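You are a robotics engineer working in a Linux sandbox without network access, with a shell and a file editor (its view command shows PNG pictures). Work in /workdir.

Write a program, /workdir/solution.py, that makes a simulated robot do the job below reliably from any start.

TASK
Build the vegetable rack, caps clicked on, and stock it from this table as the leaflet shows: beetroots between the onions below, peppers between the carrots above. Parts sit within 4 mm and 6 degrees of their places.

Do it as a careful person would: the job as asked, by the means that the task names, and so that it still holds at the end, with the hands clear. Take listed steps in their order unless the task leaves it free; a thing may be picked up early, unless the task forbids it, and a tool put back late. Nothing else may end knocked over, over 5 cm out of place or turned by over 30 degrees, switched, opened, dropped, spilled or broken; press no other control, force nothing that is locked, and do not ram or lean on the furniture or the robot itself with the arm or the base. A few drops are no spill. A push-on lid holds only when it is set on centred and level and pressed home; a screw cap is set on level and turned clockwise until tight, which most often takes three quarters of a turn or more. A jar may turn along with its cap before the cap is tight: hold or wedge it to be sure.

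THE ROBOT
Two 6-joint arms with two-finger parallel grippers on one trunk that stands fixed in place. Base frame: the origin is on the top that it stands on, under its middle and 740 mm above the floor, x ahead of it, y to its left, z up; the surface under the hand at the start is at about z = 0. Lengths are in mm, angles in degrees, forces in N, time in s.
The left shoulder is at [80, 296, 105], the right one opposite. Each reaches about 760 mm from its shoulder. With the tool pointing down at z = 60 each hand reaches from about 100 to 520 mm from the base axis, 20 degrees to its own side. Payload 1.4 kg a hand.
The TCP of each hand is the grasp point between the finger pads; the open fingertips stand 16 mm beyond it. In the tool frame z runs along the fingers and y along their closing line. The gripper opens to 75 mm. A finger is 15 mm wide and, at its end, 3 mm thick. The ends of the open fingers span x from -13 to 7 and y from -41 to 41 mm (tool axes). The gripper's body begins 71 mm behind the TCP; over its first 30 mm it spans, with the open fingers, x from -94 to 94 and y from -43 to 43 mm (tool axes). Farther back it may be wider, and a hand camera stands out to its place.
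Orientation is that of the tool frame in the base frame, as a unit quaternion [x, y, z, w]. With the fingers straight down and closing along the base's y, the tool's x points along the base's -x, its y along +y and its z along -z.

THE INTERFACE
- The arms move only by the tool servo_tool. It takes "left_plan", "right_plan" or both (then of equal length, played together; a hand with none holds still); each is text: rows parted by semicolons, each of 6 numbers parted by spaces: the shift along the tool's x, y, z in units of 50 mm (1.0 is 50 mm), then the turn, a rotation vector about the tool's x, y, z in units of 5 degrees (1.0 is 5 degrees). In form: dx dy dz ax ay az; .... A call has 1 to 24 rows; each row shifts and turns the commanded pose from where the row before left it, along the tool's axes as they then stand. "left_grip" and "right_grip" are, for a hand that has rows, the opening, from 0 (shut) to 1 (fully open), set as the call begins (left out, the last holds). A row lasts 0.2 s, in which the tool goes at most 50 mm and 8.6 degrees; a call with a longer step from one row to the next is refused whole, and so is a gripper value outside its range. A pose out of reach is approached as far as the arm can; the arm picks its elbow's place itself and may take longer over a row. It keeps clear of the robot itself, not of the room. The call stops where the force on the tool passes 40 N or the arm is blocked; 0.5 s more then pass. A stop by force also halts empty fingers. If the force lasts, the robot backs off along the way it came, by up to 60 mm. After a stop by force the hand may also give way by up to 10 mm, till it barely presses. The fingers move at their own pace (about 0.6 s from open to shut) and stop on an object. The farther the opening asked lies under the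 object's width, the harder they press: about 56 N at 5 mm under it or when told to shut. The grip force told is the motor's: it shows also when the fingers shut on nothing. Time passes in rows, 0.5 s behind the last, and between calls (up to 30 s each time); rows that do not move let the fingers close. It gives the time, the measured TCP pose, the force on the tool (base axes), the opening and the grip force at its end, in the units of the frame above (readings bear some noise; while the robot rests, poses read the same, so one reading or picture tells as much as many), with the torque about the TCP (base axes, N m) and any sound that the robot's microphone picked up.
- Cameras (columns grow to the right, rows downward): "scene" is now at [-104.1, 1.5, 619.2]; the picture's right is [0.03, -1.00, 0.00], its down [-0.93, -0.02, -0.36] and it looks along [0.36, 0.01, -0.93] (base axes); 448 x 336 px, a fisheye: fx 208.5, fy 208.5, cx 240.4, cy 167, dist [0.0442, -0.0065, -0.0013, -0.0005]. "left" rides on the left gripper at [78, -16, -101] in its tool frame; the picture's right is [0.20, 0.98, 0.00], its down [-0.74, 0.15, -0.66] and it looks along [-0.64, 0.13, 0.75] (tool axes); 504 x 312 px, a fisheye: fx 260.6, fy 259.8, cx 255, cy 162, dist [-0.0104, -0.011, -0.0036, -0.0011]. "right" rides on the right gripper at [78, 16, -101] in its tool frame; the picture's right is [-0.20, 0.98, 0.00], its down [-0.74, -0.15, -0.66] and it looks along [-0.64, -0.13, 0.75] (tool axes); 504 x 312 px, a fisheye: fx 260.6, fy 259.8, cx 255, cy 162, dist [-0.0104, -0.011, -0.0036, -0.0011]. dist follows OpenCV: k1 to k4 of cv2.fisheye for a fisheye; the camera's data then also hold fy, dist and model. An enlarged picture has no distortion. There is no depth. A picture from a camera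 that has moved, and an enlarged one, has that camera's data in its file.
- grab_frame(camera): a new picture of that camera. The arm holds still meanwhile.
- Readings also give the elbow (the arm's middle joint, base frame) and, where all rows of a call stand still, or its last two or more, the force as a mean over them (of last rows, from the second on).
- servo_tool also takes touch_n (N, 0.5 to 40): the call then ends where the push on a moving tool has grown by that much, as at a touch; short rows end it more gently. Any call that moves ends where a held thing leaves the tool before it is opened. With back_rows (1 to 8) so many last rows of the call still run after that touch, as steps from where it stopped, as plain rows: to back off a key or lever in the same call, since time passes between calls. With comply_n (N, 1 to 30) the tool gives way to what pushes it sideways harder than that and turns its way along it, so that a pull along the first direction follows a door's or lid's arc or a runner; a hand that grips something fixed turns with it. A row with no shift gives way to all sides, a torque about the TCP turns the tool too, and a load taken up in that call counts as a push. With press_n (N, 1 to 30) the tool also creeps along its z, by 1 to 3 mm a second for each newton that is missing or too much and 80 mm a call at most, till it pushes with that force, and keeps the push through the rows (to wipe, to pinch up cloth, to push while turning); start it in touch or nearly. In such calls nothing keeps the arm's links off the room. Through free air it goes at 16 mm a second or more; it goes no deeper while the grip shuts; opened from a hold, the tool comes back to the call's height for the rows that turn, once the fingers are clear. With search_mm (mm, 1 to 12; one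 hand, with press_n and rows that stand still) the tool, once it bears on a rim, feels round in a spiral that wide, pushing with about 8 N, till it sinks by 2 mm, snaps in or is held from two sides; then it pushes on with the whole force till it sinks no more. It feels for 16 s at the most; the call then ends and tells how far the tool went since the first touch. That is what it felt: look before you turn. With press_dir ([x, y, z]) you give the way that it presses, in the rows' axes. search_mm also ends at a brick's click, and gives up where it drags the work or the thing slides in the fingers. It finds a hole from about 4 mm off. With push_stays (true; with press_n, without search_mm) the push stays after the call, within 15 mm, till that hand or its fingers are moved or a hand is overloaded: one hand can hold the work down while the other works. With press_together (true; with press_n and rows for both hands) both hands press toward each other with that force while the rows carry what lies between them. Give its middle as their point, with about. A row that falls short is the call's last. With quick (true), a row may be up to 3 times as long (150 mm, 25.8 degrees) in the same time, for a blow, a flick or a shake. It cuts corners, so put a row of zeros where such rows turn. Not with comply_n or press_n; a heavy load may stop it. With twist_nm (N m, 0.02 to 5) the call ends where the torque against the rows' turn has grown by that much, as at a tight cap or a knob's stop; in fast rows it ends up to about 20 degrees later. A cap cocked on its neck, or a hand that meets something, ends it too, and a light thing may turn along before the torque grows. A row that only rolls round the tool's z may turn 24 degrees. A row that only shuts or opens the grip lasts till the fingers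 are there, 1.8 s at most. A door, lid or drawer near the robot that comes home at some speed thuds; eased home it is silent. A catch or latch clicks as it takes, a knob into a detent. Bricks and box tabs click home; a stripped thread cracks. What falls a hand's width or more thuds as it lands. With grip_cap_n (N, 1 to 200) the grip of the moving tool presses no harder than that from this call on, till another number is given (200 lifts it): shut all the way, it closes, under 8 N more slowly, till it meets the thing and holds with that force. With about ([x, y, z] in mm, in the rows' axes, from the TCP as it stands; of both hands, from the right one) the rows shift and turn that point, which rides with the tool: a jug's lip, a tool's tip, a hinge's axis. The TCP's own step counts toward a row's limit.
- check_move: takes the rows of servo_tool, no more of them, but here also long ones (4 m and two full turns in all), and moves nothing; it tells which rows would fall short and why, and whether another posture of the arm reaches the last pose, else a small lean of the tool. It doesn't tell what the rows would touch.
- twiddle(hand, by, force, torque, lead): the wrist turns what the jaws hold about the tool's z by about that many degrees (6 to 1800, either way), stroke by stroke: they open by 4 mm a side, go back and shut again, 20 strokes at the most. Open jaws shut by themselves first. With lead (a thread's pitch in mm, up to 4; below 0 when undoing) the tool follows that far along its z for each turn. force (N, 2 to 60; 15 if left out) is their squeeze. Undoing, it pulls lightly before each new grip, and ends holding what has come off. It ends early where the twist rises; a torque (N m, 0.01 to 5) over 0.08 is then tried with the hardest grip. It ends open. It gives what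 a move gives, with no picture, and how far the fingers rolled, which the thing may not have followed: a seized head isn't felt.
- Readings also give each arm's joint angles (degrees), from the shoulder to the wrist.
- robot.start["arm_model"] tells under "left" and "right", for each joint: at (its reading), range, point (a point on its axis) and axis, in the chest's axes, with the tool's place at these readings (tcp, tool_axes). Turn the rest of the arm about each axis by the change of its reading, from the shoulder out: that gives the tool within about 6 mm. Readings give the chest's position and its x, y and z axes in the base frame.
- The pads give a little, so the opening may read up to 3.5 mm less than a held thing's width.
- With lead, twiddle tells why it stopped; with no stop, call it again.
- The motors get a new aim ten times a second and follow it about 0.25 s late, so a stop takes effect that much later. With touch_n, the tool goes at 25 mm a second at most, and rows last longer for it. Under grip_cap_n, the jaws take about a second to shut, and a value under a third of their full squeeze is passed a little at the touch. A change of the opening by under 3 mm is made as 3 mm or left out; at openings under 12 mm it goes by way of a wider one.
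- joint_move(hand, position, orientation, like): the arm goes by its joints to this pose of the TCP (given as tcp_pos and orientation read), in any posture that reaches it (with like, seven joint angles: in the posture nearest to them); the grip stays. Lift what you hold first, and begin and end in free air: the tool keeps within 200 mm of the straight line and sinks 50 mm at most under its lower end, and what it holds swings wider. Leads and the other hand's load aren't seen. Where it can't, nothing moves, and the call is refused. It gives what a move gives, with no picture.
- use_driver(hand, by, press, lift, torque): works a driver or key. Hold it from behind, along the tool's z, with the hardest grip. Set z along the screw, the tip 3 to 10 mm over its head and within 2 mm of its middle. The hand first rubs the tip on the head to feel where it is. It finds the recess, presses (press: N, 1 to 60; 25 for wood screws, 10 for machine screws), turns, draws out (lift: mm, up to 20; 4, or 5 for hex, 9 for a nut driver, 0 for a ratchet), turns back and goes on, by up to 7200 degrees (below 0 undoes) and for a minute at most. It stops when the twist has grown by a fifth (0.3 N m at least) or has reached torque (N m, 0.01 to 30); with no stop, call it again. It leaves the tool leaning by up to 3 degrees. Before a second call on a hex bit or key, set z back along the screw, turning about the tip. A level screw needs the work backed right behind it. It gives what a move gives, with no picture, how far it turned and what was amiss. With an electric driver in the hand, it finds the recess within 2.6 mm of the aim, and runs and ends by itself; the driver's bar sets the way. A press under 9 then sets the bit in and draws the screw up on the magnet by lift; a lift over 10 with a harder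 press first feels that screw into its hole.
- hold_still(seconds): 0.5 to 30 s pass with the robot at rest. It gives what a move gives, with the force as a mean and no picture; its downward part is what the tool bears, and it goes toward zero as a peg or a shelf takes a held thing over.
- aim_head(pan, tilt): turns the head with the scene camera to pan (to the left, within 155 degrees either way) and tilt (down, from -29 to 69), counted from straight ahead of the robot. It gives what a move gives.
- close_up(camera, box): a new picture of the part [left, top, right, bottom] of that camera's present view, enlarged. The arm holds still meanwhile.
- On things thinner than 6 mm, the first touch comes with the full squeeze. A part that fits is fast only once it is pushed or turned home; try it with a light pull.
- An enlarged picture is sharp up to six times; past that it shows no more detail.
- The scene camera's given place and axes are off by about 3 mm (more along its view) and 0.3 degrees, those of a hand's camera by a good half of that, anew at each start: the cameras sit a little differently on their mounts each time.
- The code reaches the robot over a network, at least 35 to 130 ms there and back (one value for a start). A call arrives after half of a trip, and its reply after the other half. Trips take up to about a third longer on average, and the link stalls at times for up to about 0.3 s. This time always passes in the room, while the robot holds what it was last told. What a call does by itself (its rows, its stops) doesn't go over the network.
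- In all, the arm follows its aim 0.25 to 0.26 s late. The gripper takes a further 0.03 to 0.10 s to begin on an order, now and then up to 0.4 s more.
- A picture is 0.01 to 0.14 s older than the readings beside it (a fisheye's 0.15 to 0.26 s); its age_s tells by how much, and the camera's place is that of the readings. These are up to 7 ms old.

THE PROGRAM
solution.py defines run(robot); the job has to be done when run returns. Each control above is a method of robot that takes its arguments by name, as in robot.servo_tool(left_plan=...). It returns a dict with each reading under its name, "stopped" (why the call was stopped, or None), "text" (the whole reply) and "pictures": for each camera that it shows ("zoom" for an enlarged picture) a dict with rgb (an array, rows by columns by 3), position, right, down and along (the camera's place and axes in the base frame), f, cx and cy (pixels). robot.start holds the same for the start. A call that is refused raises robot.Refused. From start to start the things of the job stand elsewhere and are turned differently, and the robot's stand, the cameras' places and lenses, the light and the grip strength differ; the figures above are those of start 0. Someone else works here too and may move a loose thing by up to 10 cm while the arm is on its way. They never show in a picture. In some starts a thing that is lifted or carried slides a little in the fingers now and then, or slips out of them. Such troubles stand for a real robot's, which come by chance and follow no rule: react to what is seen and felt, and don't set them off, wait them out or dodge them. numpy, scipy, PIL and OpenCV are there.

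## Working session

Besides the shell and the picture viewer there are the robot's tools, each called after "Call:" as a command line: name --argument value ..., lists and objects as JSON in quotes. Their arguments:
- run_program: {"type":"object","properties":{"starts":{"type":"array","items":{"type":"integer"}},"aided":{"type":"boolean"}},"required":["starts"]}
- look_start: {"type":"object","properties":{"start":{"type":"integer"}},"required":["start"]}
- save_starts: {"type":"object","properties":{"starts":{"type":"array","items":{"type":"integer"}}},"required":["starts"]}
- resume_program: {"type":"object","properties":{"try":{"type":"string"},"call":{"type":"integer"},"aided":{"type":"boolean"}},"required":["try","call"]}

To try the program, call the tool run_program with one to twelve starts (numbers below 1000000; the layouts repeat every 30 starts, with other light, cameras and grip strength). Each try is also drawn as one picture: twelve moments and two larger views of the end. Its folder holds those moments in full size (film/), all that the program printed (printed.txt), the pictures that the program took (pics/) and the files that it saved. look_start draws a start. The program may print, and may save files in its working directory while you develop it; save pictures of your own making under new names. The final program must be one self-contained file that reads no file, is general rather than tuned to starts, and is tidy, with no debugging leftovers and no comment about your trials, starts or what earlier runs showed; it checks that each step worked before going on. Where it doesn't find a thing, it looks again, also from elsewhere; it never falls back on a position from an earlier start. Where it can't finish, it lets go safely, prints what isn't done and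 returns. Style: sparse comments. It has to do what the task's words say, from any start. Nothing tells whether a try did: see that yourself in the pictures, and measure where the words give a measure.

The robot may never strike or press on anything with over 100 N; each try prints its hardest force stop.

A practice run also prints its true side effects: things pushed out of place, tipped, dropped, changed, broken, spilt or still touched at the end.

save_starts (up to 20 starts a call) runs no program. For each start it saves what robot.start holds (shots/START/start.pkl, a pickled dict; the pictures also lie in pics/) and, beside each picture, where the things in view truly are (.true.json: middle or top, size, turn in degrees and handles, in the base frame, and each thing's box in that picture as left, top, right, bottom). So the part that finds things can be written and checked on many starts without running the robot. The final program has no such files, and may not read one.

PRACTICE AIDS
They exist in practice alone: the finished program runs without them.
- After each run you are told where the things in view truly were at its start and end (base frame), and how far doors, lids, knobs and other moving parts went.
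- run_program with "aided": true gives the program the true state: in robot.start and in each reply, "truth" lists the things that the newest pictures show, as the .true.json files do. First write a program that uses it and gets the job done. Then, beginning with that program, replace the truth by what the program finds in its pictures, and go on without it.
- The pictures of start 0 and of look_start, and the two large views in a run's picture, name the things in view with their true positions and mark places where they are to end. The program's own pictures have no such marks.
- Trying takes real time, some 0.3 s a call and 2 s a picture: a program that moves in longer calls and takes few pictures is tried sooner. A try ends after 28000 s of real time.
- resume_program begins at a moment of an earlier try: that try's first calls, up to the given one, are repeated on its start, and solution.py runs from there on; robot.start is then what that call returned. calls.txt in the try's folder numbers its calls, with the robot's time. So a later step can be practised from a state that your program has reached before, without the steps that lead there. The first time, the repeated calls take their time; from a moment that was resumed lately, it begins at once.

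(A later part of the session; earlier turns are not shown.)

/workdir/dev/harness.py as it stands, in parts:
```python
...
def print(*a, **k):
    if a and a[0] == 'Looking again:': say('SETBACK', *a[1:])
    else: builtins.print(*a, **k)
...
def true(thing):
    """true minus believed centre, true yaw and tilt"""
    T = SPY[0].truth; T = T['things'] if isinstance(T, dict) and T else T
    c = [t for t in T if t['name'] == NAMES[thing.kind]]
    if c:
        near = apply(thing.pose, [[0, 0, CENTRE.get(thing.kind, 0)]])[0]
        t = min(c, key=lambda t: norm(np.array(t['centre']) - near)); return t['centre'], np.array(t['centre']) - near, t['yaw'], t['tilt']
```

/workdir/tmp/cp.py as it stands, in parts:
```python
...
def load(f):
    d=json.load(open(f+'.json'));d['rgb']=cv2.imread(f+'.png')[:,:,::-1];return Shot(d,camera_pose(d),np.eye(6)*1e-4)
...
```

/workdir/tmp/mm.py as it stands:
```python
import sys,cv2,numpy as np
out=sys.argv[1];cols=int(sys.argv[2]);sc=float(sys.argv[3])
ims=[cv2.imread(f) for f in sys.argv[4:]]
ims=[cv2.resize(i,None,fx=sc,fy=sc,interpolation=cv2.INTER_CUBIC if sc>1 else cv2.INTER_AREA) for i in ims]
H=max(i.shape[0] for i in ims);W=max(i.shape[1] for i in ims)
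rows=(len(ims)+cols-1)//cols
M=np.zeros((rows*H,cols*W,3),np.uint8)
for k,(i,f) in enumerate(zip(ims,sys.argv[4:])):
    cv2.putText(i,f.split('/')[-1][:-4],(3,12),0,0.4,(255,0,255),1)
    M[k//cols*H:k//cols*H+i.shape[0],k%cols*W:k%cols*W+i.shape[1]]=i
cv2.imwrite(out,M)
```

View /workdir/tmp/m.png

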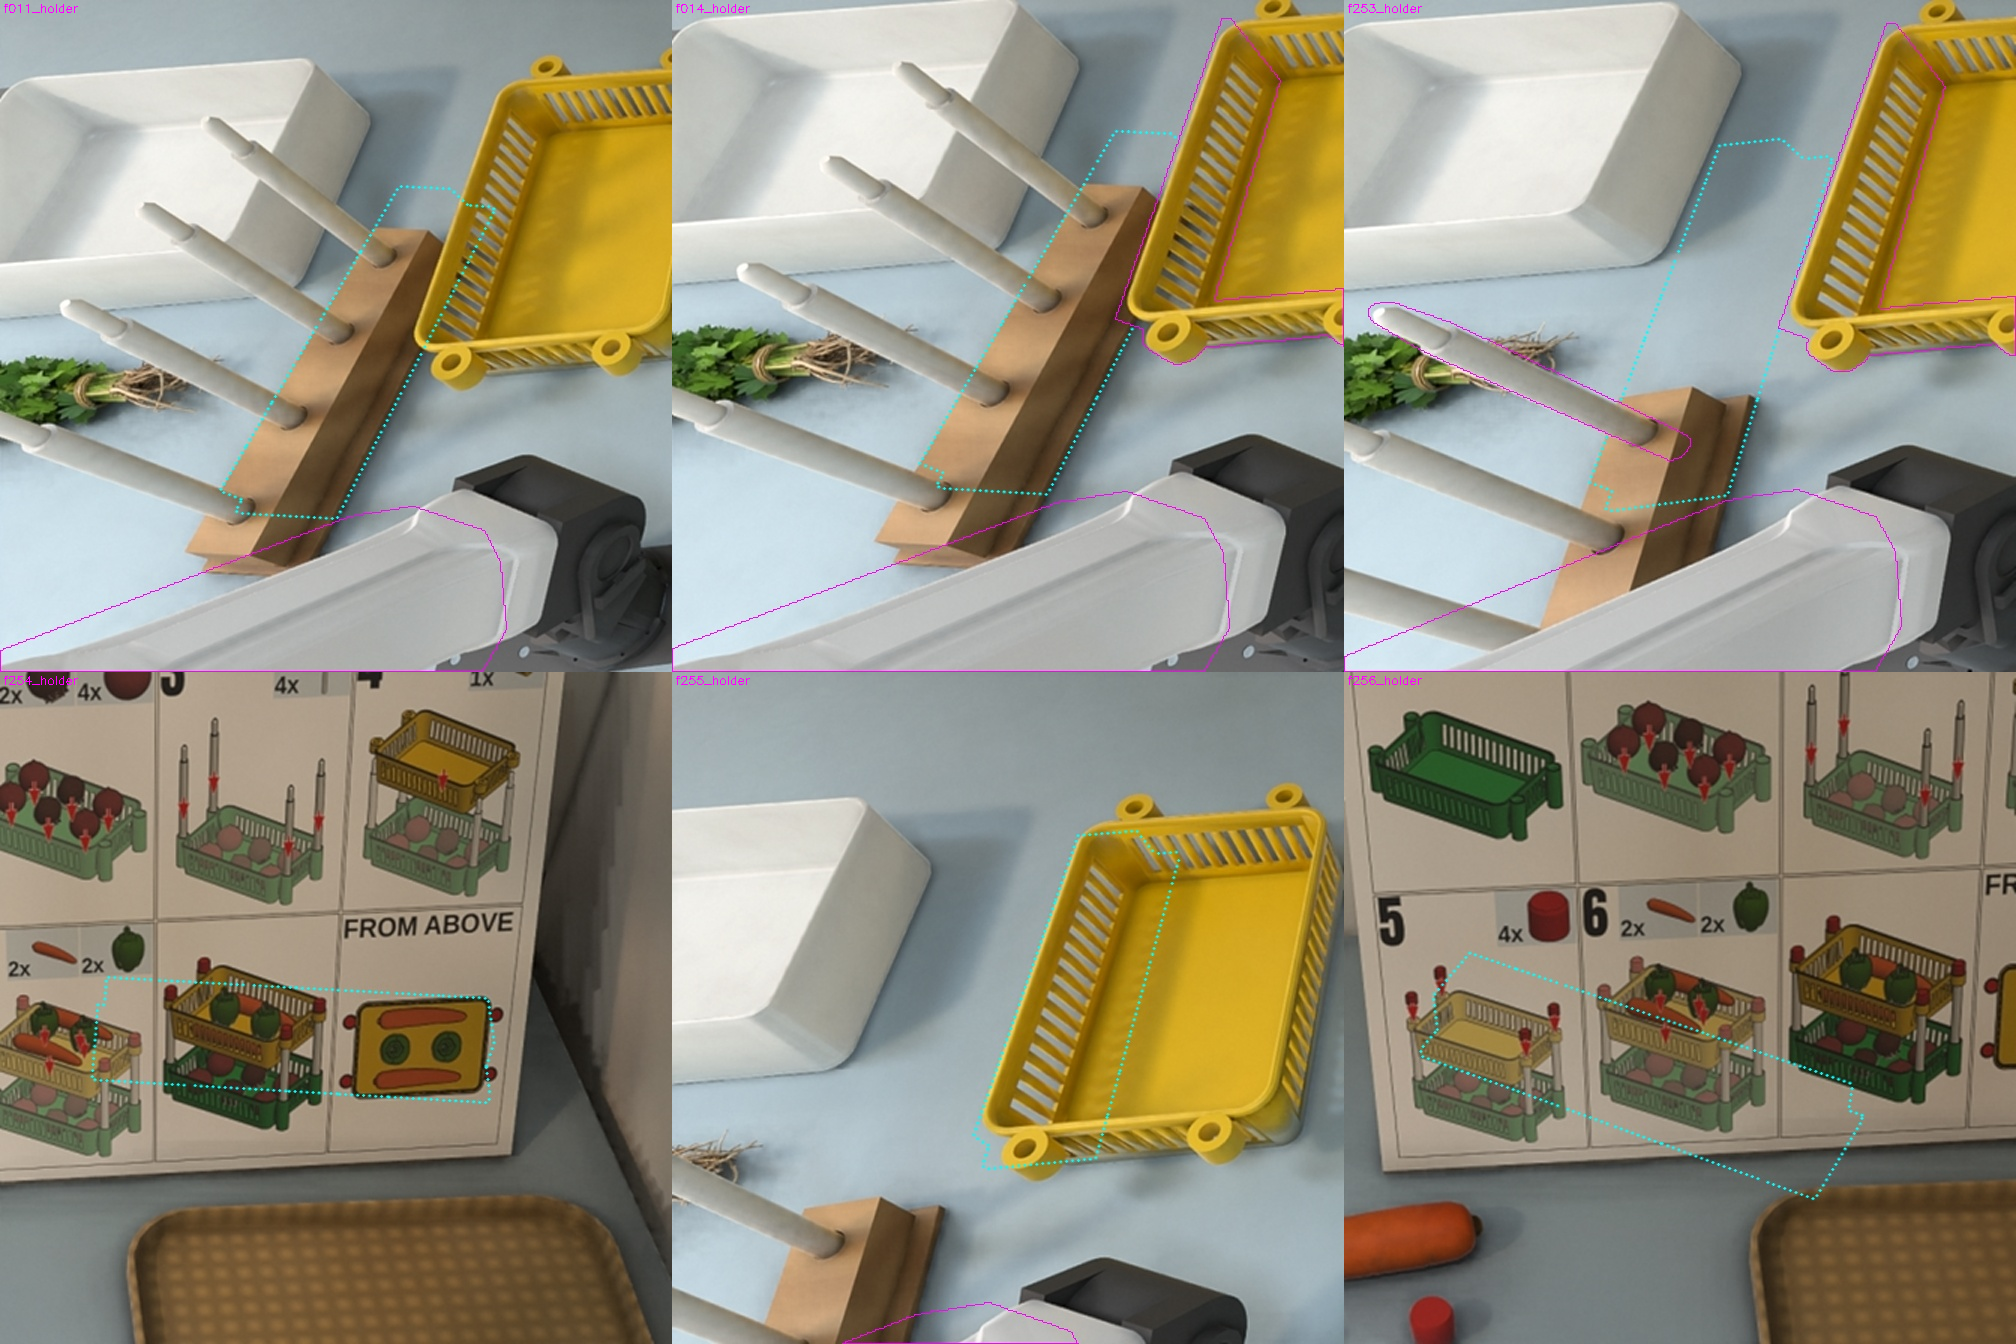

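```bash
cd /workdir && sed -n '/^\[73 /,/^\[94 /p' runs/020_start2/log.txt | cut -c1-200; sed -n '/^\[289 .*TAKE/,/^\[336 .*SNAP/p' runs/020_start2/log.txt | cut -c1-190 | grep -v "carrot\|pepper\|  cap"
```

```text
[73 123s]    green (256.4 -345.3 0.0 h93.1 t0.0) 1.00 
[73 123s]    holder (340.1 68.6 -0.0 h176.2 t0.0) 1.00 
[73 123s]    yellow (324.6 -86.6 -0.1 h176.7 t0.0) 1.00 
[73 123s]    carrot (489.6 -347.6 13.5 h-99.2 t86.0) 0.92 
[73 123s]    onion (348.6 -659.9 29.0 h0.0 t0.0) 0.88 
[73 123s]    carrot (417.4 -353.2 13.5 h84.5 t86.0) 0.88 
[73 123s]    onion (264.8 -749.6 29.0 h0.0 t0.0) 0.88 
[73 123s]    cap (437.6 -220.7 0.0 h0.0 t0.0) 0.87 
[73 123s]    cap (527.9 -244.7 0.0 h0.0 t0.0) 0.87 
[73 123s]    onion (145.2 -608.0 29.0 h0.0 t0.0) 0.86 
[73 123s]    beetroot (157.2 -689.8 27.0 h0.0 t0.0) 0.85 
[73 123s]    pepper (242.9 -590.1 42.0 h0.0 t0.0) 0.84 
[73 123s]    beetroot (342.6 -576.1 27.0 h0.0 t0.0) 0.83 
[73 123s]    post (250.3 74.6 6.0 h176.2 t0.0) 0.81 
[73 123s]    onion (256.9 -667.8 29.0 h0.0 t0.0) 0.80 
[73 123s]    post (310.1 70.6 6.0 h176.2 t0.0) 0.77 
[73 123s]    cap (477.8 -547.7 0.0 h0.0 t0.0) 0.77 
[73 123s]    cap (397.5 -471.4 0.0 h0.0 t0.0) 0.75 
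[73 123s]    post (370.0 66.6 6.0 h176.2 t0.0) 0.73 
[73 123s]    post (429.9 62.6 6.0 h176.2 t0.0) 0.66 
[73 123s]    pepper (163.5 -761.2 42.0 h0.0 t0.0) 0.54 
[73 123s]    tray (263.2 -678.9 0.0 h7.6 t0.0) 1.00 
[73 123s]    room [array([840.,   0.,   0.]), array([   0. , -929.6,    0. ]), array([ 622.3, -515. ,  119.9])] missing {}
[73 123s] TAKE right onion (256.9 -667.8 29.0 h0.0 t0.0) -> (294.3 -416.3 28.0 h-46.9 t0.0) slot cost 1.0 2.8 pitch 50 50 [-63  11 121   9  88  -3] [-19 -25 151  18 107  22]
[73 123s]    route right 2 0.1s
[76 130s]    fit onion cam504 m0.62 (260.2 -671.2 29.0 h-0.0 t0.0) moved [ 3.3 -3.3 -0.   0.   0.  -0. ] sd [2.3 3.2 0.4 0.3 0.3 0. ]
[76 130s]    recheck onion (260.2 -671.2 29.0 h-0.0 t0.0) ([255.0, -666.0, 29.0], array([-5.2,  5.2,  0. ]), 79.0, 16)
[77 132s]    slide z50 err [-1.5  1.3 -0.1  0.5  0.2  0.1] F [-2.3  4.2  0. ] open 75.0
[78 134s]    slide z33 err [-2.   0.9 -1.2  0.4  0.2  0.1] F [-3.1  3.1 -0.8] open 75.0
[79 135s]    settle err [-0.4  0.3 -0.4  0.2  0.  -0.1] F [-0.6 -0.5  0.7]
[81 138s]    fingers 0 -> 49.3 18.2
[82 141s]    slide z78 err [ 0.8 -0.8 -1.5  0.1 -0.   0.1] F [ 0.4 -0.2 -2.8] open 49.3 part [ 0.8 -0.8 -1.5]
[82 141s] SNAP 82
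[82 141s]    route right 3 0.4s
[86 147s]    fit green cam448 m0.83 (256.4 -345.3 -0.0 h93.1 t0.0) moved [ 0.1 -0.  -0.   0.   0.  -0. ] sd [0.4 0.4 0.1 0.  0.  0.1]
[87 147s]    fit green cam504 m0.94 (257.0 -346.5 0.6 h93.2 t0.3) moved [ 0.5 -1.2  0.6 -0.3 -0.1  0.1] sd [0.3 0.1 0.2 0.1 0.1 0.1]
[87 147s]    fit green cam504 m0.93 (257.3 -346.5 0.4 h93.1 t0.5) moved [ 0.3  0.  -0.2 -0.2 -0.  -0.1] sd [0.5 0.2 0.2 0.2 0.2 0.3]
[87 147s]    learn right 7 miss [-0.6  0.1 -0.   0.5  0.1  0.1] tcp moved [-0.   0.3 -0.7] left [-0.5 -0.2  0.1  0.3  0.   0.1]
[88 147s]    fit onion cam504 m0.66 (298.7 -420.3 77.5 h-46.4 t1.3) moved [ 2.7 -3.5 -1.  -0.9 -0.9 -0. ] sd [1.4 1.6 0.9 1.9 1.8 1. ]
[89 150s]    slide z43 err [ 0.   0.9  0.5 -0.1  0.   0.1] F [-1.6 -0.6  2. ] open 49.3 part [0.  0.9 0.5]
[89 150s]    settle err [ 0.   0.9  0.5 -0.1  0.   0.1] F [-1.6 -0.6  2. ] part [0.  0.9 0.5]
[90 152s]    slide z32 err [-0.1  0.3 -0.4  0.1  0.1 -0. ] F [-0.3  1.1  1.5] open 49.3 part [-0.1  0.3 -0.5]
[92 153s]    fingers 59.8 -> 59.3 0.0
[93 156s]    slide z81 err [-0.2  0.8 -0.  -0.  -0.4  0.2] F [-0.3 -2.7 -2.7] open 59.3
[94 156s]    fit onion cam504 m0.89 (293.1 -414.2 26.5 h-46.4 t1.2) moved [-1.1  1.9 -0.1  0.  -0.   0. ] sd [1.9 1.9 0.4 0.3 0.3 0. ]
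[289 467s] TAKE right post (250.3 74.6 6.0 h176.2 t0.0) -> (213.4 -474.4 12.1 h-86.9 t0.0) slot cost 0.3 1.1 pitch 50 50 [ 63   5 104  32  87  -2] [-35 -29 127  55 121  44]
[289 467s]    route right 3 0.1s
[293 479s]    fit post cam504 m0.99 (253.3 76.7 5.1 h176.2 t0.2) moved [ 3.   2.1 -0.9  0.1  0.2 -0. ] sd [1.7 2.  1.3 0.3 0.2 0. ]
[293 479s]    recheck post (253.3 76.7 5.1 h176.2 t0.2) ([244.0, 76.0, 101.0], array([-9.6, -0.6,  0.9]), -94.0, 0)
[294 481s]    slide z150 err [ 0.4  1.1  1.5  0.1 -0.2  0.1] F [1.1 0.3 2.1] open 41.8
[295 483s]    slide z133 err [-0.5  0.1 -1.  -0.   0.   0.1] F [0.4 0.3 1.9] open 41.8
[295 483s]    settle err [-0.5  0.1 -1.  -0.   0.   0.1] F [0.4 0.3 1.9]
[297 485s]    fingers 0 -> 13.4 59.9
[298 488s]    slide z176 err [ 0.9  0.5 -1.9 -0.2  0.1  0.1] F [-1.7 -3.8 -2.9] open 13.4 part [ 0.7  0.1 -1.9]
[298 488s] SNAP 298
[298 488s]    route right 2 0.1s
[301 497s]    fit green cam448 m0.87 (256.5 -345.3 0.1 h93.1 t0.0) moved [ 0. -0. -0. -0.  0.  0.] sd [0.4 0.4 0.1 0.  0.  0.1]
[303 497s]    fit post cam504 m0.96 (219.6 -470.7 77.9 h-86.2 t1.2) moved [ 0.9  4.3 -1.5  0.3 -0.7 -0.1] sd [0.5 2.3 1.1 1.2 0.2 1. ]
[303 497s]    fit green cam504 m0.00 (256.5 -345.3 0.1 h93.1 t0.0) moved [0. 0. 0. 0. 0. 0.] sd [1.4 1.3 0.7 0.2 0.2 0.2]
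[304 497s]    fit post cam448 m1.00 (221.6 -471.1 79.5 h-86.1 t1.3) moved [ 2.  -0.4  1.5 -0.6 -0.2  0.1] sd [0.7 1.  1.1 0.3 0.2 1. ]
[304 497s]    gauge (221.6 -471.1 79.5 h-86.1 t1.3) TRUE ([215.0, -469.0, 173.0], array([-4.4,  1.8, -1.4]), 114.0, 1) (array([-5.5,  2.3, -0.1]),)
[307 502s]    settle err [ 0.2  0.1 -0.   0.  -0.  -0.1] F [3.4 1.  1.2] part [ 0.3  0.1 -0. ]
[308 502s]    fit post cam504 m0.96 (211.7 -476.4 66.5 h-87.1 t0.4) moved [ 0.6  2.2 -0.8 -0.5 -0.6 -0. ] sd [0.5 2.1 1.1 1.2 0.2 1. ]
[308 502s]    fit green cam504 m0.00 (256.5 -345.3 0.1 h93.1 t0.0) moved [0. 0. 0. 0. 0. 0.] sd [1.3 1.2 0.7 0.2 0.2 0.2]
[309 502s]    fit post cam448 m1.00 (213.4 -474.8 67.5 h-87.0 t0.4) moved [ 1.7  1.6  1.   0.4 -0.2  0.1] sd [0.7 1.  1.1 0.4 0.2 1. ]
[309 502s]    gauge (213.4 -474.8 67.5 h-87.0 t0.4) TRUE ([209.0, -473.0, 161.0], array([-4.7,  2.3, -1.5]), 113.0, 1) (array([-5.5,  2.3, -0.1]),)
[309 502s]    settle err [ 0.3 -1.2  0.3  0.3  0.1 -0.1] F [3.4 1.  1.2] part [-0.  -0.4  0.3]
[309 502s]    from [-0.  -0.4 55.3  0.3  0.1 -0.1]
[310 505s]    slide z180 err [ 0.9  0.  -0.5  0.   0.   0.2] F [ 1.3 -1.5  2.1] open 13.4 part [ 0.8  0.  -0.5]
[311 507s]    slide z172 err [ 0.2  0.1 -0.5 -0.1 -0.   0.1] F [ 2.2 -0.9  2.8] open 13.4 part [ 0.4 -0.  -0.5]
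[312 509s]    slide z160 err [ 1.   0.5 -0.4 -0.2 -0.1  0.3] F [ 1.4 -0.1  2.3] open 13.4 part [ 1.2  0.1 -0.4]
[313 512s]    slide z146 err [ 0.8 -0.2 -0.3 -0.1  0.1  0.1] F [ 0.9 -1.3  3. ] open 13.4 part [ 0.7 -0.4 -0.3]
[313 512s] LOWERED True [ 0.7 -0.4  7.7 -0.1  0.1  0.1]
[315 514s]    fingers 29.9 -> 30.4 0.1
[316 516s]    slide z195 err [ 1.2  0.9 -1.1  0.2  0.   0.3] F [-2.  -1.4 -2.3] open 30.4
[317 516s]    fit post cam448 m1.00 (213.5 -474.3 0.1 h93.1 t0.1) moved [  0.1   0.1 -12.1  -0.1  -0.   -0. ] sd [0.5 0.6 2.1 0.4 0.3 0. ]
[317 516s] SETBACK the post doesn't sit right
[317 516s] SNAP 317
[317 516s] RECOVER
[317 516s]    route right 1 0.0s
[321 525s]    fit green cam448 m0.88 (256.4 -345.3 0.1 h93.1 t0.0) moved [-0.  0.  0. -0. -0. -0.] sd [0.4 0.4 0.1 0.  0.  0.1]
[322 525s]    fit yellow cam448 m0.86 (324.8 -86.6 -0.1 h176.8 t0.0) moved [ 0. -0. -0.  0. -0.  0.] sd [0.5 0.4 0.1 0.  0.  0.1]
[323 525s]    fit holder cam448 m1.00 (340.1 68.5 -0.0 h176.2 t0.0) moved [-0.  -0.1  0.  -0.  -0.   0.1] sd [0.4 0.4 0.1 0.  0.  0.1]
[324 525s]    fit onion cam448 m0.93 (217.9 -274.9 28.3 h-47.0 t0.8) moved [-0.  0. -0. -0. -0. -0.] sd [0.8 0.8 0.4 0.3 0.3 0. ]
[325 525s]    fit onion cam448 m0.92 (288.3 -270.6 29.0 h-36.5 t0.4) moved [-0.1  0.1 -0.  -0.   0.  -0. ] sd [0.9 0.8 0.4 0.3 0.3 0. ]
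[326 525s]    fit beetroot cam448 m1.00 (223.4 -346.7 27.5 h3.5 t0.8) moved [ 0.   0.1  0.   0.   0.  -0. ] sd [0.9 0.9 0.4 0.3 0.3 0. ]
[327 525s]    fit beetroot cam448 m0.98 (290.0 -342.1 26.7 h2.3 t1.0) moved [-0.   0.1  0.  -0.   0.   0. ] sd [1.  1.  0.4 0.3 0.3 0. ]
[328 525s]    fit onion cam448 m1.00 (226.7 -418.3 28.0 h-0.0 t0.0) moved [-0.7  1.  -0.  -0.  -0.  -0. ] sd [0.8 0.8 0.4 0.3 0.3 0. ]
[329 525s]    fit onion cam448 m1.00 (291.4 -418.6 26.5 h43.9 t0.5) moved [-1.  -0.3 -0.   0.   0.  -0. ] sd [0.8 0.9 0.4 0.3 0.3 0. ]
[336 525s]    green (256.4 -345.3 0.1 h93.1 t0.0) 1.00 
[336 525s]    holder (340.1 68.5 -0.0 h176.2 t0.0) 1.00 
[336 525s]    yellow (324.8 -86.6 -0.1 h176.8 t0.0) 1.00 
[336 525s]    onion (217.9 -274.9 28.3 h-47.0 t0.8) 0.96 placed
[336 525s]    onion (288.3 -270.6 29.0 h-36.5 t0.4) 0.93 placed
[336 525s]    beetroot (223.4 -346.7 27.5 h3.5 t0.8) 0.94 placed
[336 525s]    beetroot (290.0 -342.1 26.7 h2.3 t1.0) 0.83 placed
[336 525s]    onion (226.7 -418.3 28.0 h-0.0 t0.0) 0.91 placed
[336 525s]    post (213.4 -474.3 12.1 h93.1 t0.0) 0.93 placed
[336 525s]    onion (291.4 -419.3 28.0 h0.0 t0.0) 0.88 
[336 525s]    post (310.1 70.4 6.0 h176.2 t0.0) 0.78 
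[336 525s]    post (370.0 66.5 6.0 h176.2 t0.0) 0.72 
[336 525s]    post (429.9 62.6 6.0 h176.2 t0.0) 0.65 
[336 525s]    tray (263.2 -678.9 0.0 h7.6 t0.0) 1.00 
[336 525s]    room [array([840.,   0.,   0.]), array([   0. , -929.6,    0. ]), array([ 622.3, -515. ,  119.9])] missing {}
[336 525s] SNAP 336
```

```bash
cd /workdir && d=runs/020_start2; python3 tmp/mm.py tmp/m.png 3 0.9 $d/f317_post.jpg $d/f309_post.jpg $d/f308_post.jpg $d/f094_onion.jpg $d/f088_onion.jpg runs/020_start0/f177_beetroot.jpg
```

```text
(no output)
```

View /workdir/tmp/m.png

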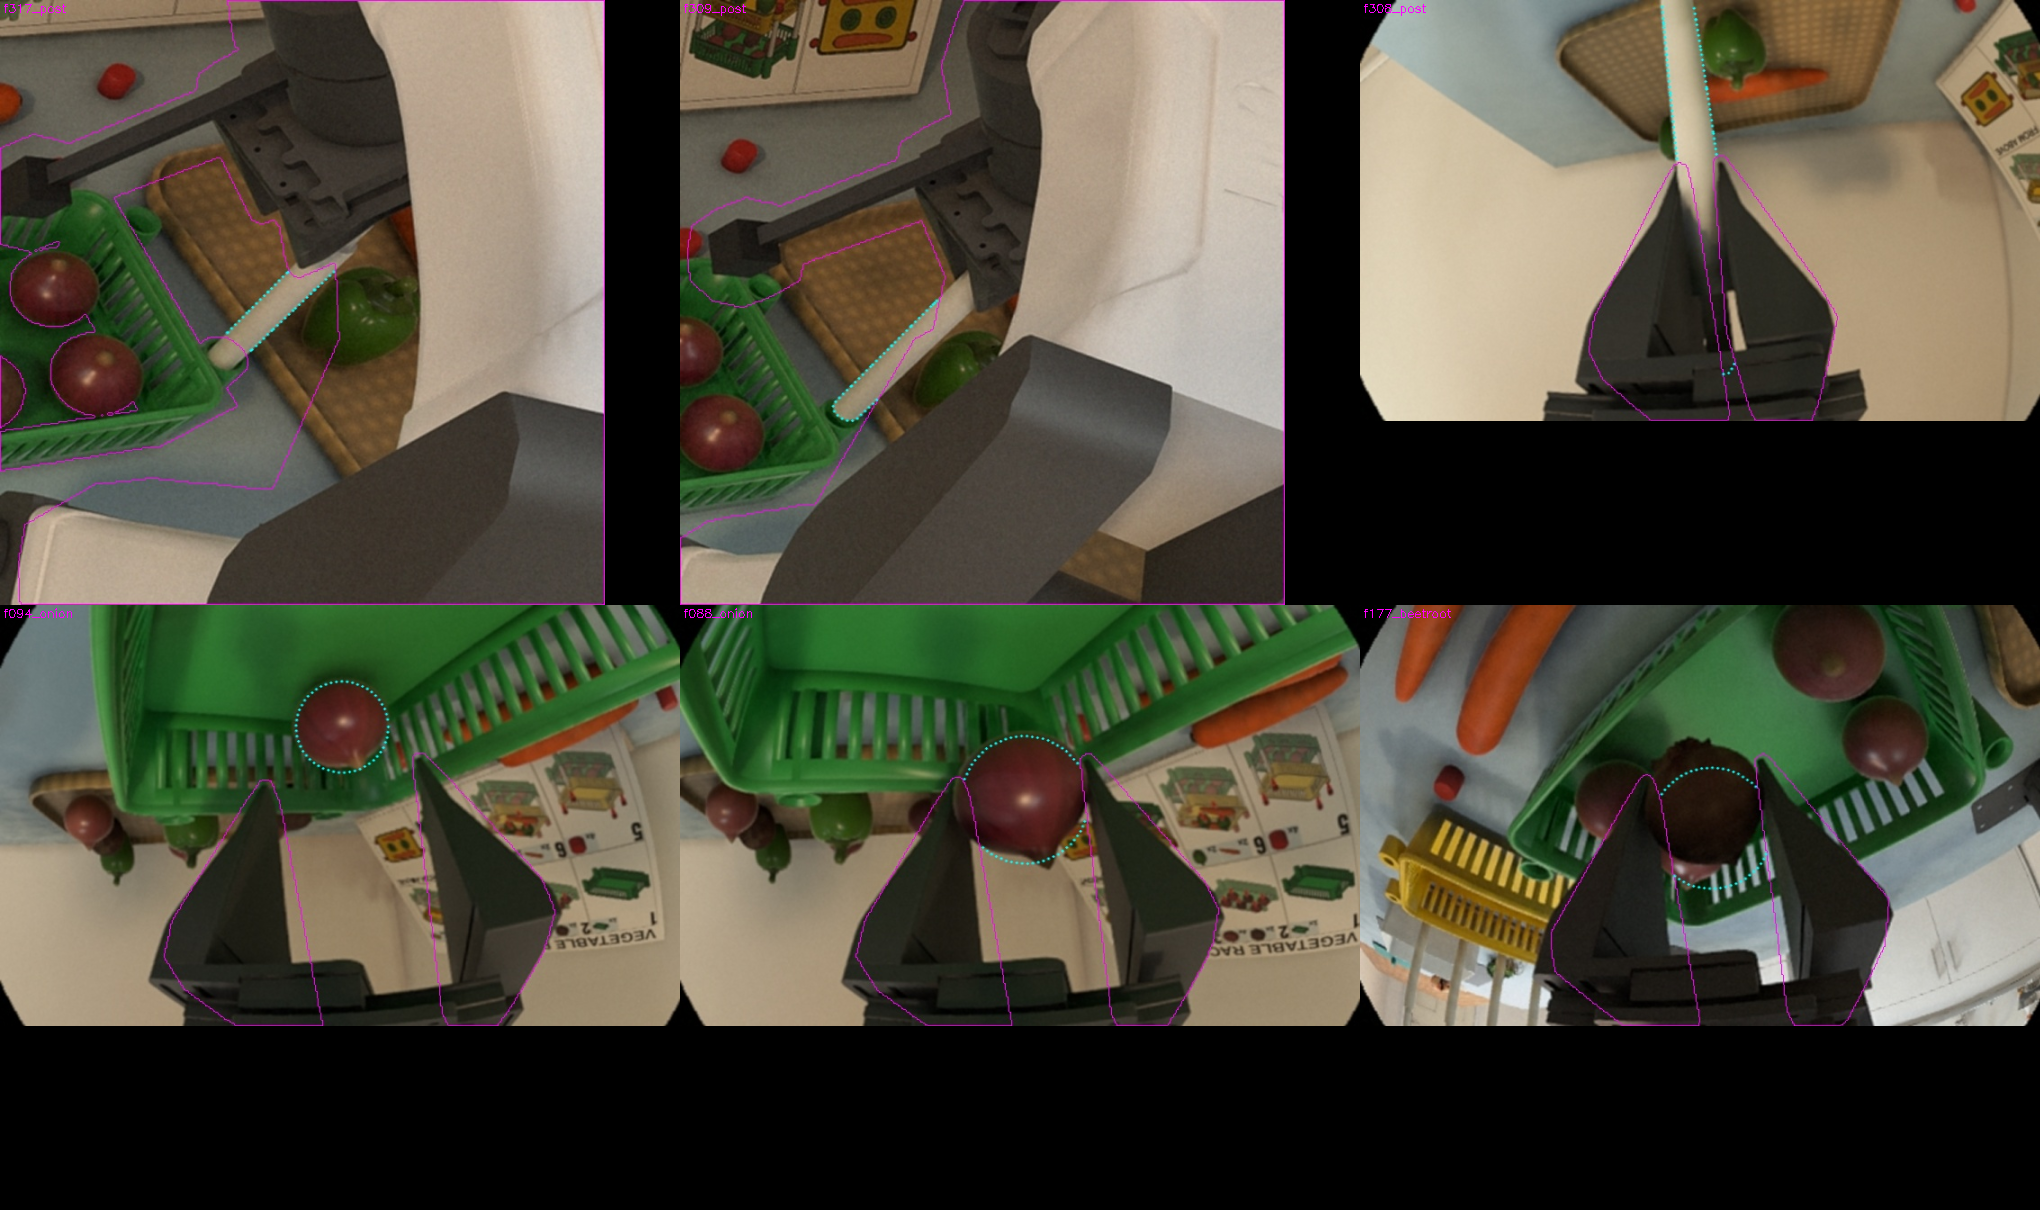

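```bash
cd /workdir && python3 - <<'EOF'
import json,glob
seen={}
for s in (0,5,11):
  for f in glob.glob(f'shots/{s}/pics/000_scene.true.json'):
    d=json.load(open(f))
    for t in d['things']:
        if (s,t['name']) not in seen: seen[s,t['name']]=1; print(s,{k:v for k,v in t.items() if k!='box'})
    print([k for k in d])
EOF
grep -n "" runs/020_start0/log.txt | sed -n '/\[296 .*SNAP/,/\[324 .*SETB/p' | grep -v "post\|cap \|carrot\|pepper" | cut -c1-200 | tail -32
```

```text
0 {'name': 'green basket', 'centre': [290.0, -85.0, 31.0], 'size': [276.0, 161.0, 62.0], 'yaw': -92.0, 'tilt': 0, 'foot_top_z': [0.0, 62.0]}
0 {'name': 'yellow basket', 'centre': [326.0, 189.0, 31.0], 'size': [277.0, 161.0, 62.0], 'yaw': 2.0, 'tilt': 0, 'foot_top_z': [0.0, 62.0]}
0 {'name': 'rack post', 'centre': [225.0, 350.0, 101.0], 'size': [15.0, 15.0, 190.0], 'yaw': -91.0, 'tilt': 0, 'foot_top_z': [6.0, 196.0]}
0 {'name': 'red onion', 'centre': [243.0, -306.0, 29.0], 'size': [51.0, 50.0, 52.0], 'yaw': -94.0, 'tilt': 16, 'foot_top_z': [-4.0, 62.0]}
0 {'name': 'beetroot', 'centre': [237.0, -384.0, 27.0], 'size': [45.0, 48.0, 45.0], 'yaw': -55.0, 'tilt': 0, 'foot_top_z': [4.0, 49.0]}
0 {'name': 'green pepper', 'centre': [228.0, -470.0, 42.0], 'size': [51.0, 52.0, 77.0], 'yaw': -15.0, 'tilt': 3, 'foot_top_z': [2.0, 82.0]}
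0 {'name': 'carrot', 'centre': [419.0, -58.0, 14.0], 'size': [150.0, 31.0, 31.0], 'yaw': -90.0, 'tilt': 9, 'foot_top_z': [-5.0, 33.0]}
['time_s', 'things']
5 {'name': 'green basket', 'centre': [237.0, 38.0, 31.0], 'size': [276.0, 161.0, 62.0], 'yaw': -83.0, 'tilt': 0, 'foot_top_z': [0.0, 62.0]}
5 {'name': 'yellow basket', 'centre': [414.0, 312.0, 31.0], 'size': [277.0, 161.0, 62.0], 'yaw': -10.0, 'tilt': 0, 'foot_top_z': [0.0, 62.0]}
5 {'name': 'rack post', 'centre': [224.0, 478.0, 101.0], 'size': [15.0, 15.0, 190.0], 'yaw': -90.0, 'tilt': 0, 'foot_top_z': [6.0, 196.0]}
5 {'name': 'red onion', 'centre': [220.0, -228.0, 29.0], 'size': [51.0, 50.0, 52.0], 'yaw': -84.0, 'tilt': 16, 'foot_top_z': [-4.0, 62.0]}
5 {'name': 'beetroot', 'centre': [228.0, -306.0, 27.0], 'size': [45.0, 48.0, 45.0], 'yaw': -45.0, 'tilt': 0, 'foot_top_z': [4.0, 49.0]}
5 {'name': 'green pepper', 'centre': [234.0, -392.0, 42.0], 'size': [51.0, 52.0, 77.0], 'yaw': -5.0, 'tilt': 3, 'foot_top_z': [2.0, 82.0]}
5 {'name': 'carrot', 'centre': [389.0, 37.0, 14.0], 'size': [150.0, 31.0, 31.0], 'yaw': -101.0, 'tilt': 9, 'foot_top_z': [-5.0, 33.0]}
['time_s', 'things']
11 {'name': 'green basket', 'centre': [232.0, 60.0, 31.0], 'size': [276.0, 161.0, 62.0], 'yaw': -93.0, 'tilt': 0, 'foot_top_z': [0.0, 62.0]}
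11 {'name': 'yellow basket', 'centre': [314.0, 300.0, 31.0], 'size': [277.0, 161.0, 62.0], 'yaw': 1.0, 'tilt': 0, 'foot_top_z': [0.0, 62.0]}
11 {'name': 'rack post', 'centre': [289.0, 472.0, 101.0], 'size': [15.0, 15.0, 190.0], 'yaw': -100.0, 'tilt': 0, 'foot_top_z': [6.0, 196.0]}
11 {'name': 'red onion', 'centre': [220.0, -234.0, 29.0], 'size': [51.0, 50.0, 52.0], 'yaw': -83.0, 'tilt': 16, 'foot_top_z': [-4.0, 62.0]}
11 {'name': 'beetroot', 'centre': [229.0, -312.0, 27.0], 'size': [45.0, 48.0, 45.0], 'yaw': -45.0, 'tilt': 0, 'foot_top_z': [4.0, 49.0]}
11 {'name': 'green pepper', 'centre': [236.0, -398.0, 42.0], 'size': [51.0, 52.0, 77.0], 'yaw': -5.0, 'tilt': 3, 'foot_top_z': [2.0, 82.0]}
11 {'name': 'carrot', 'centre': [361.0, 104.0, 14.0], 'size': [150.0, 31.0, 31.0], 'yaw': -85.0, 'tilt': 9, 'foot_top_z': [-5.0, 33.0]}
['time_s', 'things']
397:[301 501s]    fit yellow cam448 m0.98 (327.1 188.5 0.1 h-178.7 t0.0) moved [-0. -0.  0. -0. -0. -0.] sd [0.4 0.4 0.1 0.  0.  0.1]
398:[302 501s]    fit holder cam448 m0.99 (318.2 348.0 -0.0 h178.4 t0.0) moved [ 0. -0. -0.  0.  0.  0.] sd [0.5 0.5 0.1 0.  0.  0.1]
399:[303 501s]    fit onion cam448 m1.00 (259.8 -11.2 27.8 h-32.4 t0.9) moved [ 0.  0. -0.  0. -0. -0.] sd [0.9 0.7 0.4 0.3 0.3 0. ]
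400:[304 501s]    fit onion cam448 m1.00 (326.0 -15.5 26.6 h97.5 t1.4) moved [-0.3 -0.1 -0.   0.  -0.   0. ] sd [0.9 0.7 0.4 0.3 0.3 0. ]
401:[305 501s]    fit onion cam448 m1.00 (253.5 -156.9 25.6 h47.2 t0.5) moved [ 0.  0. -0.  0. -0. -0.] sd [0.8 0.7 0.4 0.3 0.3 0. ]
402:[306 501s]    fit onion cam448 m1.00 (318.9 -158.7 28.0 h0.0 t0.0) moved [ 0.3  0.2 -0.   0.  -0.   0. ] sd [0.9 0.8 0.4 0.3 0.3 0. ]
403:[307 501s]    fit beetroot cam448 m1.00 (326.7 -89.7 30.1 h148.0 t1.0) moved [-5.9  3.2 -0.   0.  -0.  -0. ] sd [1.1 0.9 0.4 0.3 0.3 0. ]
404:[312 501s]    green (290.9 -85.8 0.2 h87.4 t0.0) 1.00 
405:[312 501s]    holder (318.2 348.0 -0.0 h178.4 t0.0) 1.00 
406:[312 501s]    yellow (327.1 188.5 0.1 h-178.7 t0.0) 1.00 
407:[312 501s]    onion (259.8 -11.2 27.8 h-32.4 t0.9) 0.93 placed
408:[312 501s]    onion (326.0 -15.5 26.6 h97.5 t1.4) 0.95 placed
409:[312 501s]    onion (253.5 -156.9 25.6 h47.2 t0.5) 0.97 placed
410:[312 501s]    onion (318.9 -158.7 28.0 h0.0 t0.0) 0.89 placed
411:[312 501s]    beetroot (326.7 -89.7 30.1 h148.0 t1.0) 0.98 placed
417:[312 501s]    beetroot (247.4 -59.9 26.0 h0.0 t0.0) 0.84 
425:[312 501s]    tray (341.1 -398.5 0.0 h174.3 t0.0) 1.00 
426:[312 501s]    room [array([840.,   0.,   0.]), array([   0. , -650.5,    0. ]), array([ 617.3, -300. ,  119.9])] missing {}
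427:[312 501s] SNAP 312
428:[312 501s] TAKE right beetroot (247.4 -59.9 26.0 h0.0 t0.0) -> (256.9 -84.3 26.2 h-2.6 t0.0) slot cost 6.5 6.5 pitch 80 80 [ 53  10 114  48  84 -37] [ 45   7 117  49  97  47]
429:[312 501s]    route right 1 0.0s
430:[315 512s]    fit beetroot cam504 m0.84 (246.7 -60.3 26.1 h0.0 t0.0) moved [-0.6  0.2  0.1 -0.   0.   0. ] sd [1.3 1.5 0.4 0.3 0.3 0. ]
431:[315 512s]    recheck beetroot (246.7 -60.3 26.1 h0.0 t0.0) ([246.0, -59.0, 25.0], array([-0.7,  1.3, -1.1]), 119.0, 102)
432:[316 515s]    slide z55 err [-0.9  0.9 -1.4  0.2  0.1  0.1] F [1.2 0.5 1.1] open 74.5
433:[317 516s]    slide z32 err [-0.5  0.4 -1.1  0.2 -0.1  0.1] F [0.2 0.2 1.9] open 74.5
434:[317 516s]    settle err [-0.5  0.4 -1.1  0.2 -0.1  0.1] F [0.2 0.2 1.9]
435:[319 523s]    fingers 0 -> 51.5 18.8
436:[320 525s]    slide z74 err [ -4.   -2.6 -10.8  -1.3   1.5  -0. ] F [ 0.5 -0.4 -7.6] open 49.5 part [ -4.1  -2.7 -10.9]
437:[320 525s] SNAP 320
438:[320 525s]    route right 2 0.0s
439:[323 531s]    fit green cam448 m0.08 (292.0 -106.2 0.2 h92.7 t0.0) moved [  1.1 -20.4   0.    0.   -0.    5.4] sd [0.6 0.4 0.1 0.  0.  0.2]
440:[324 531s] SETBACK the green basket is not where it was
```

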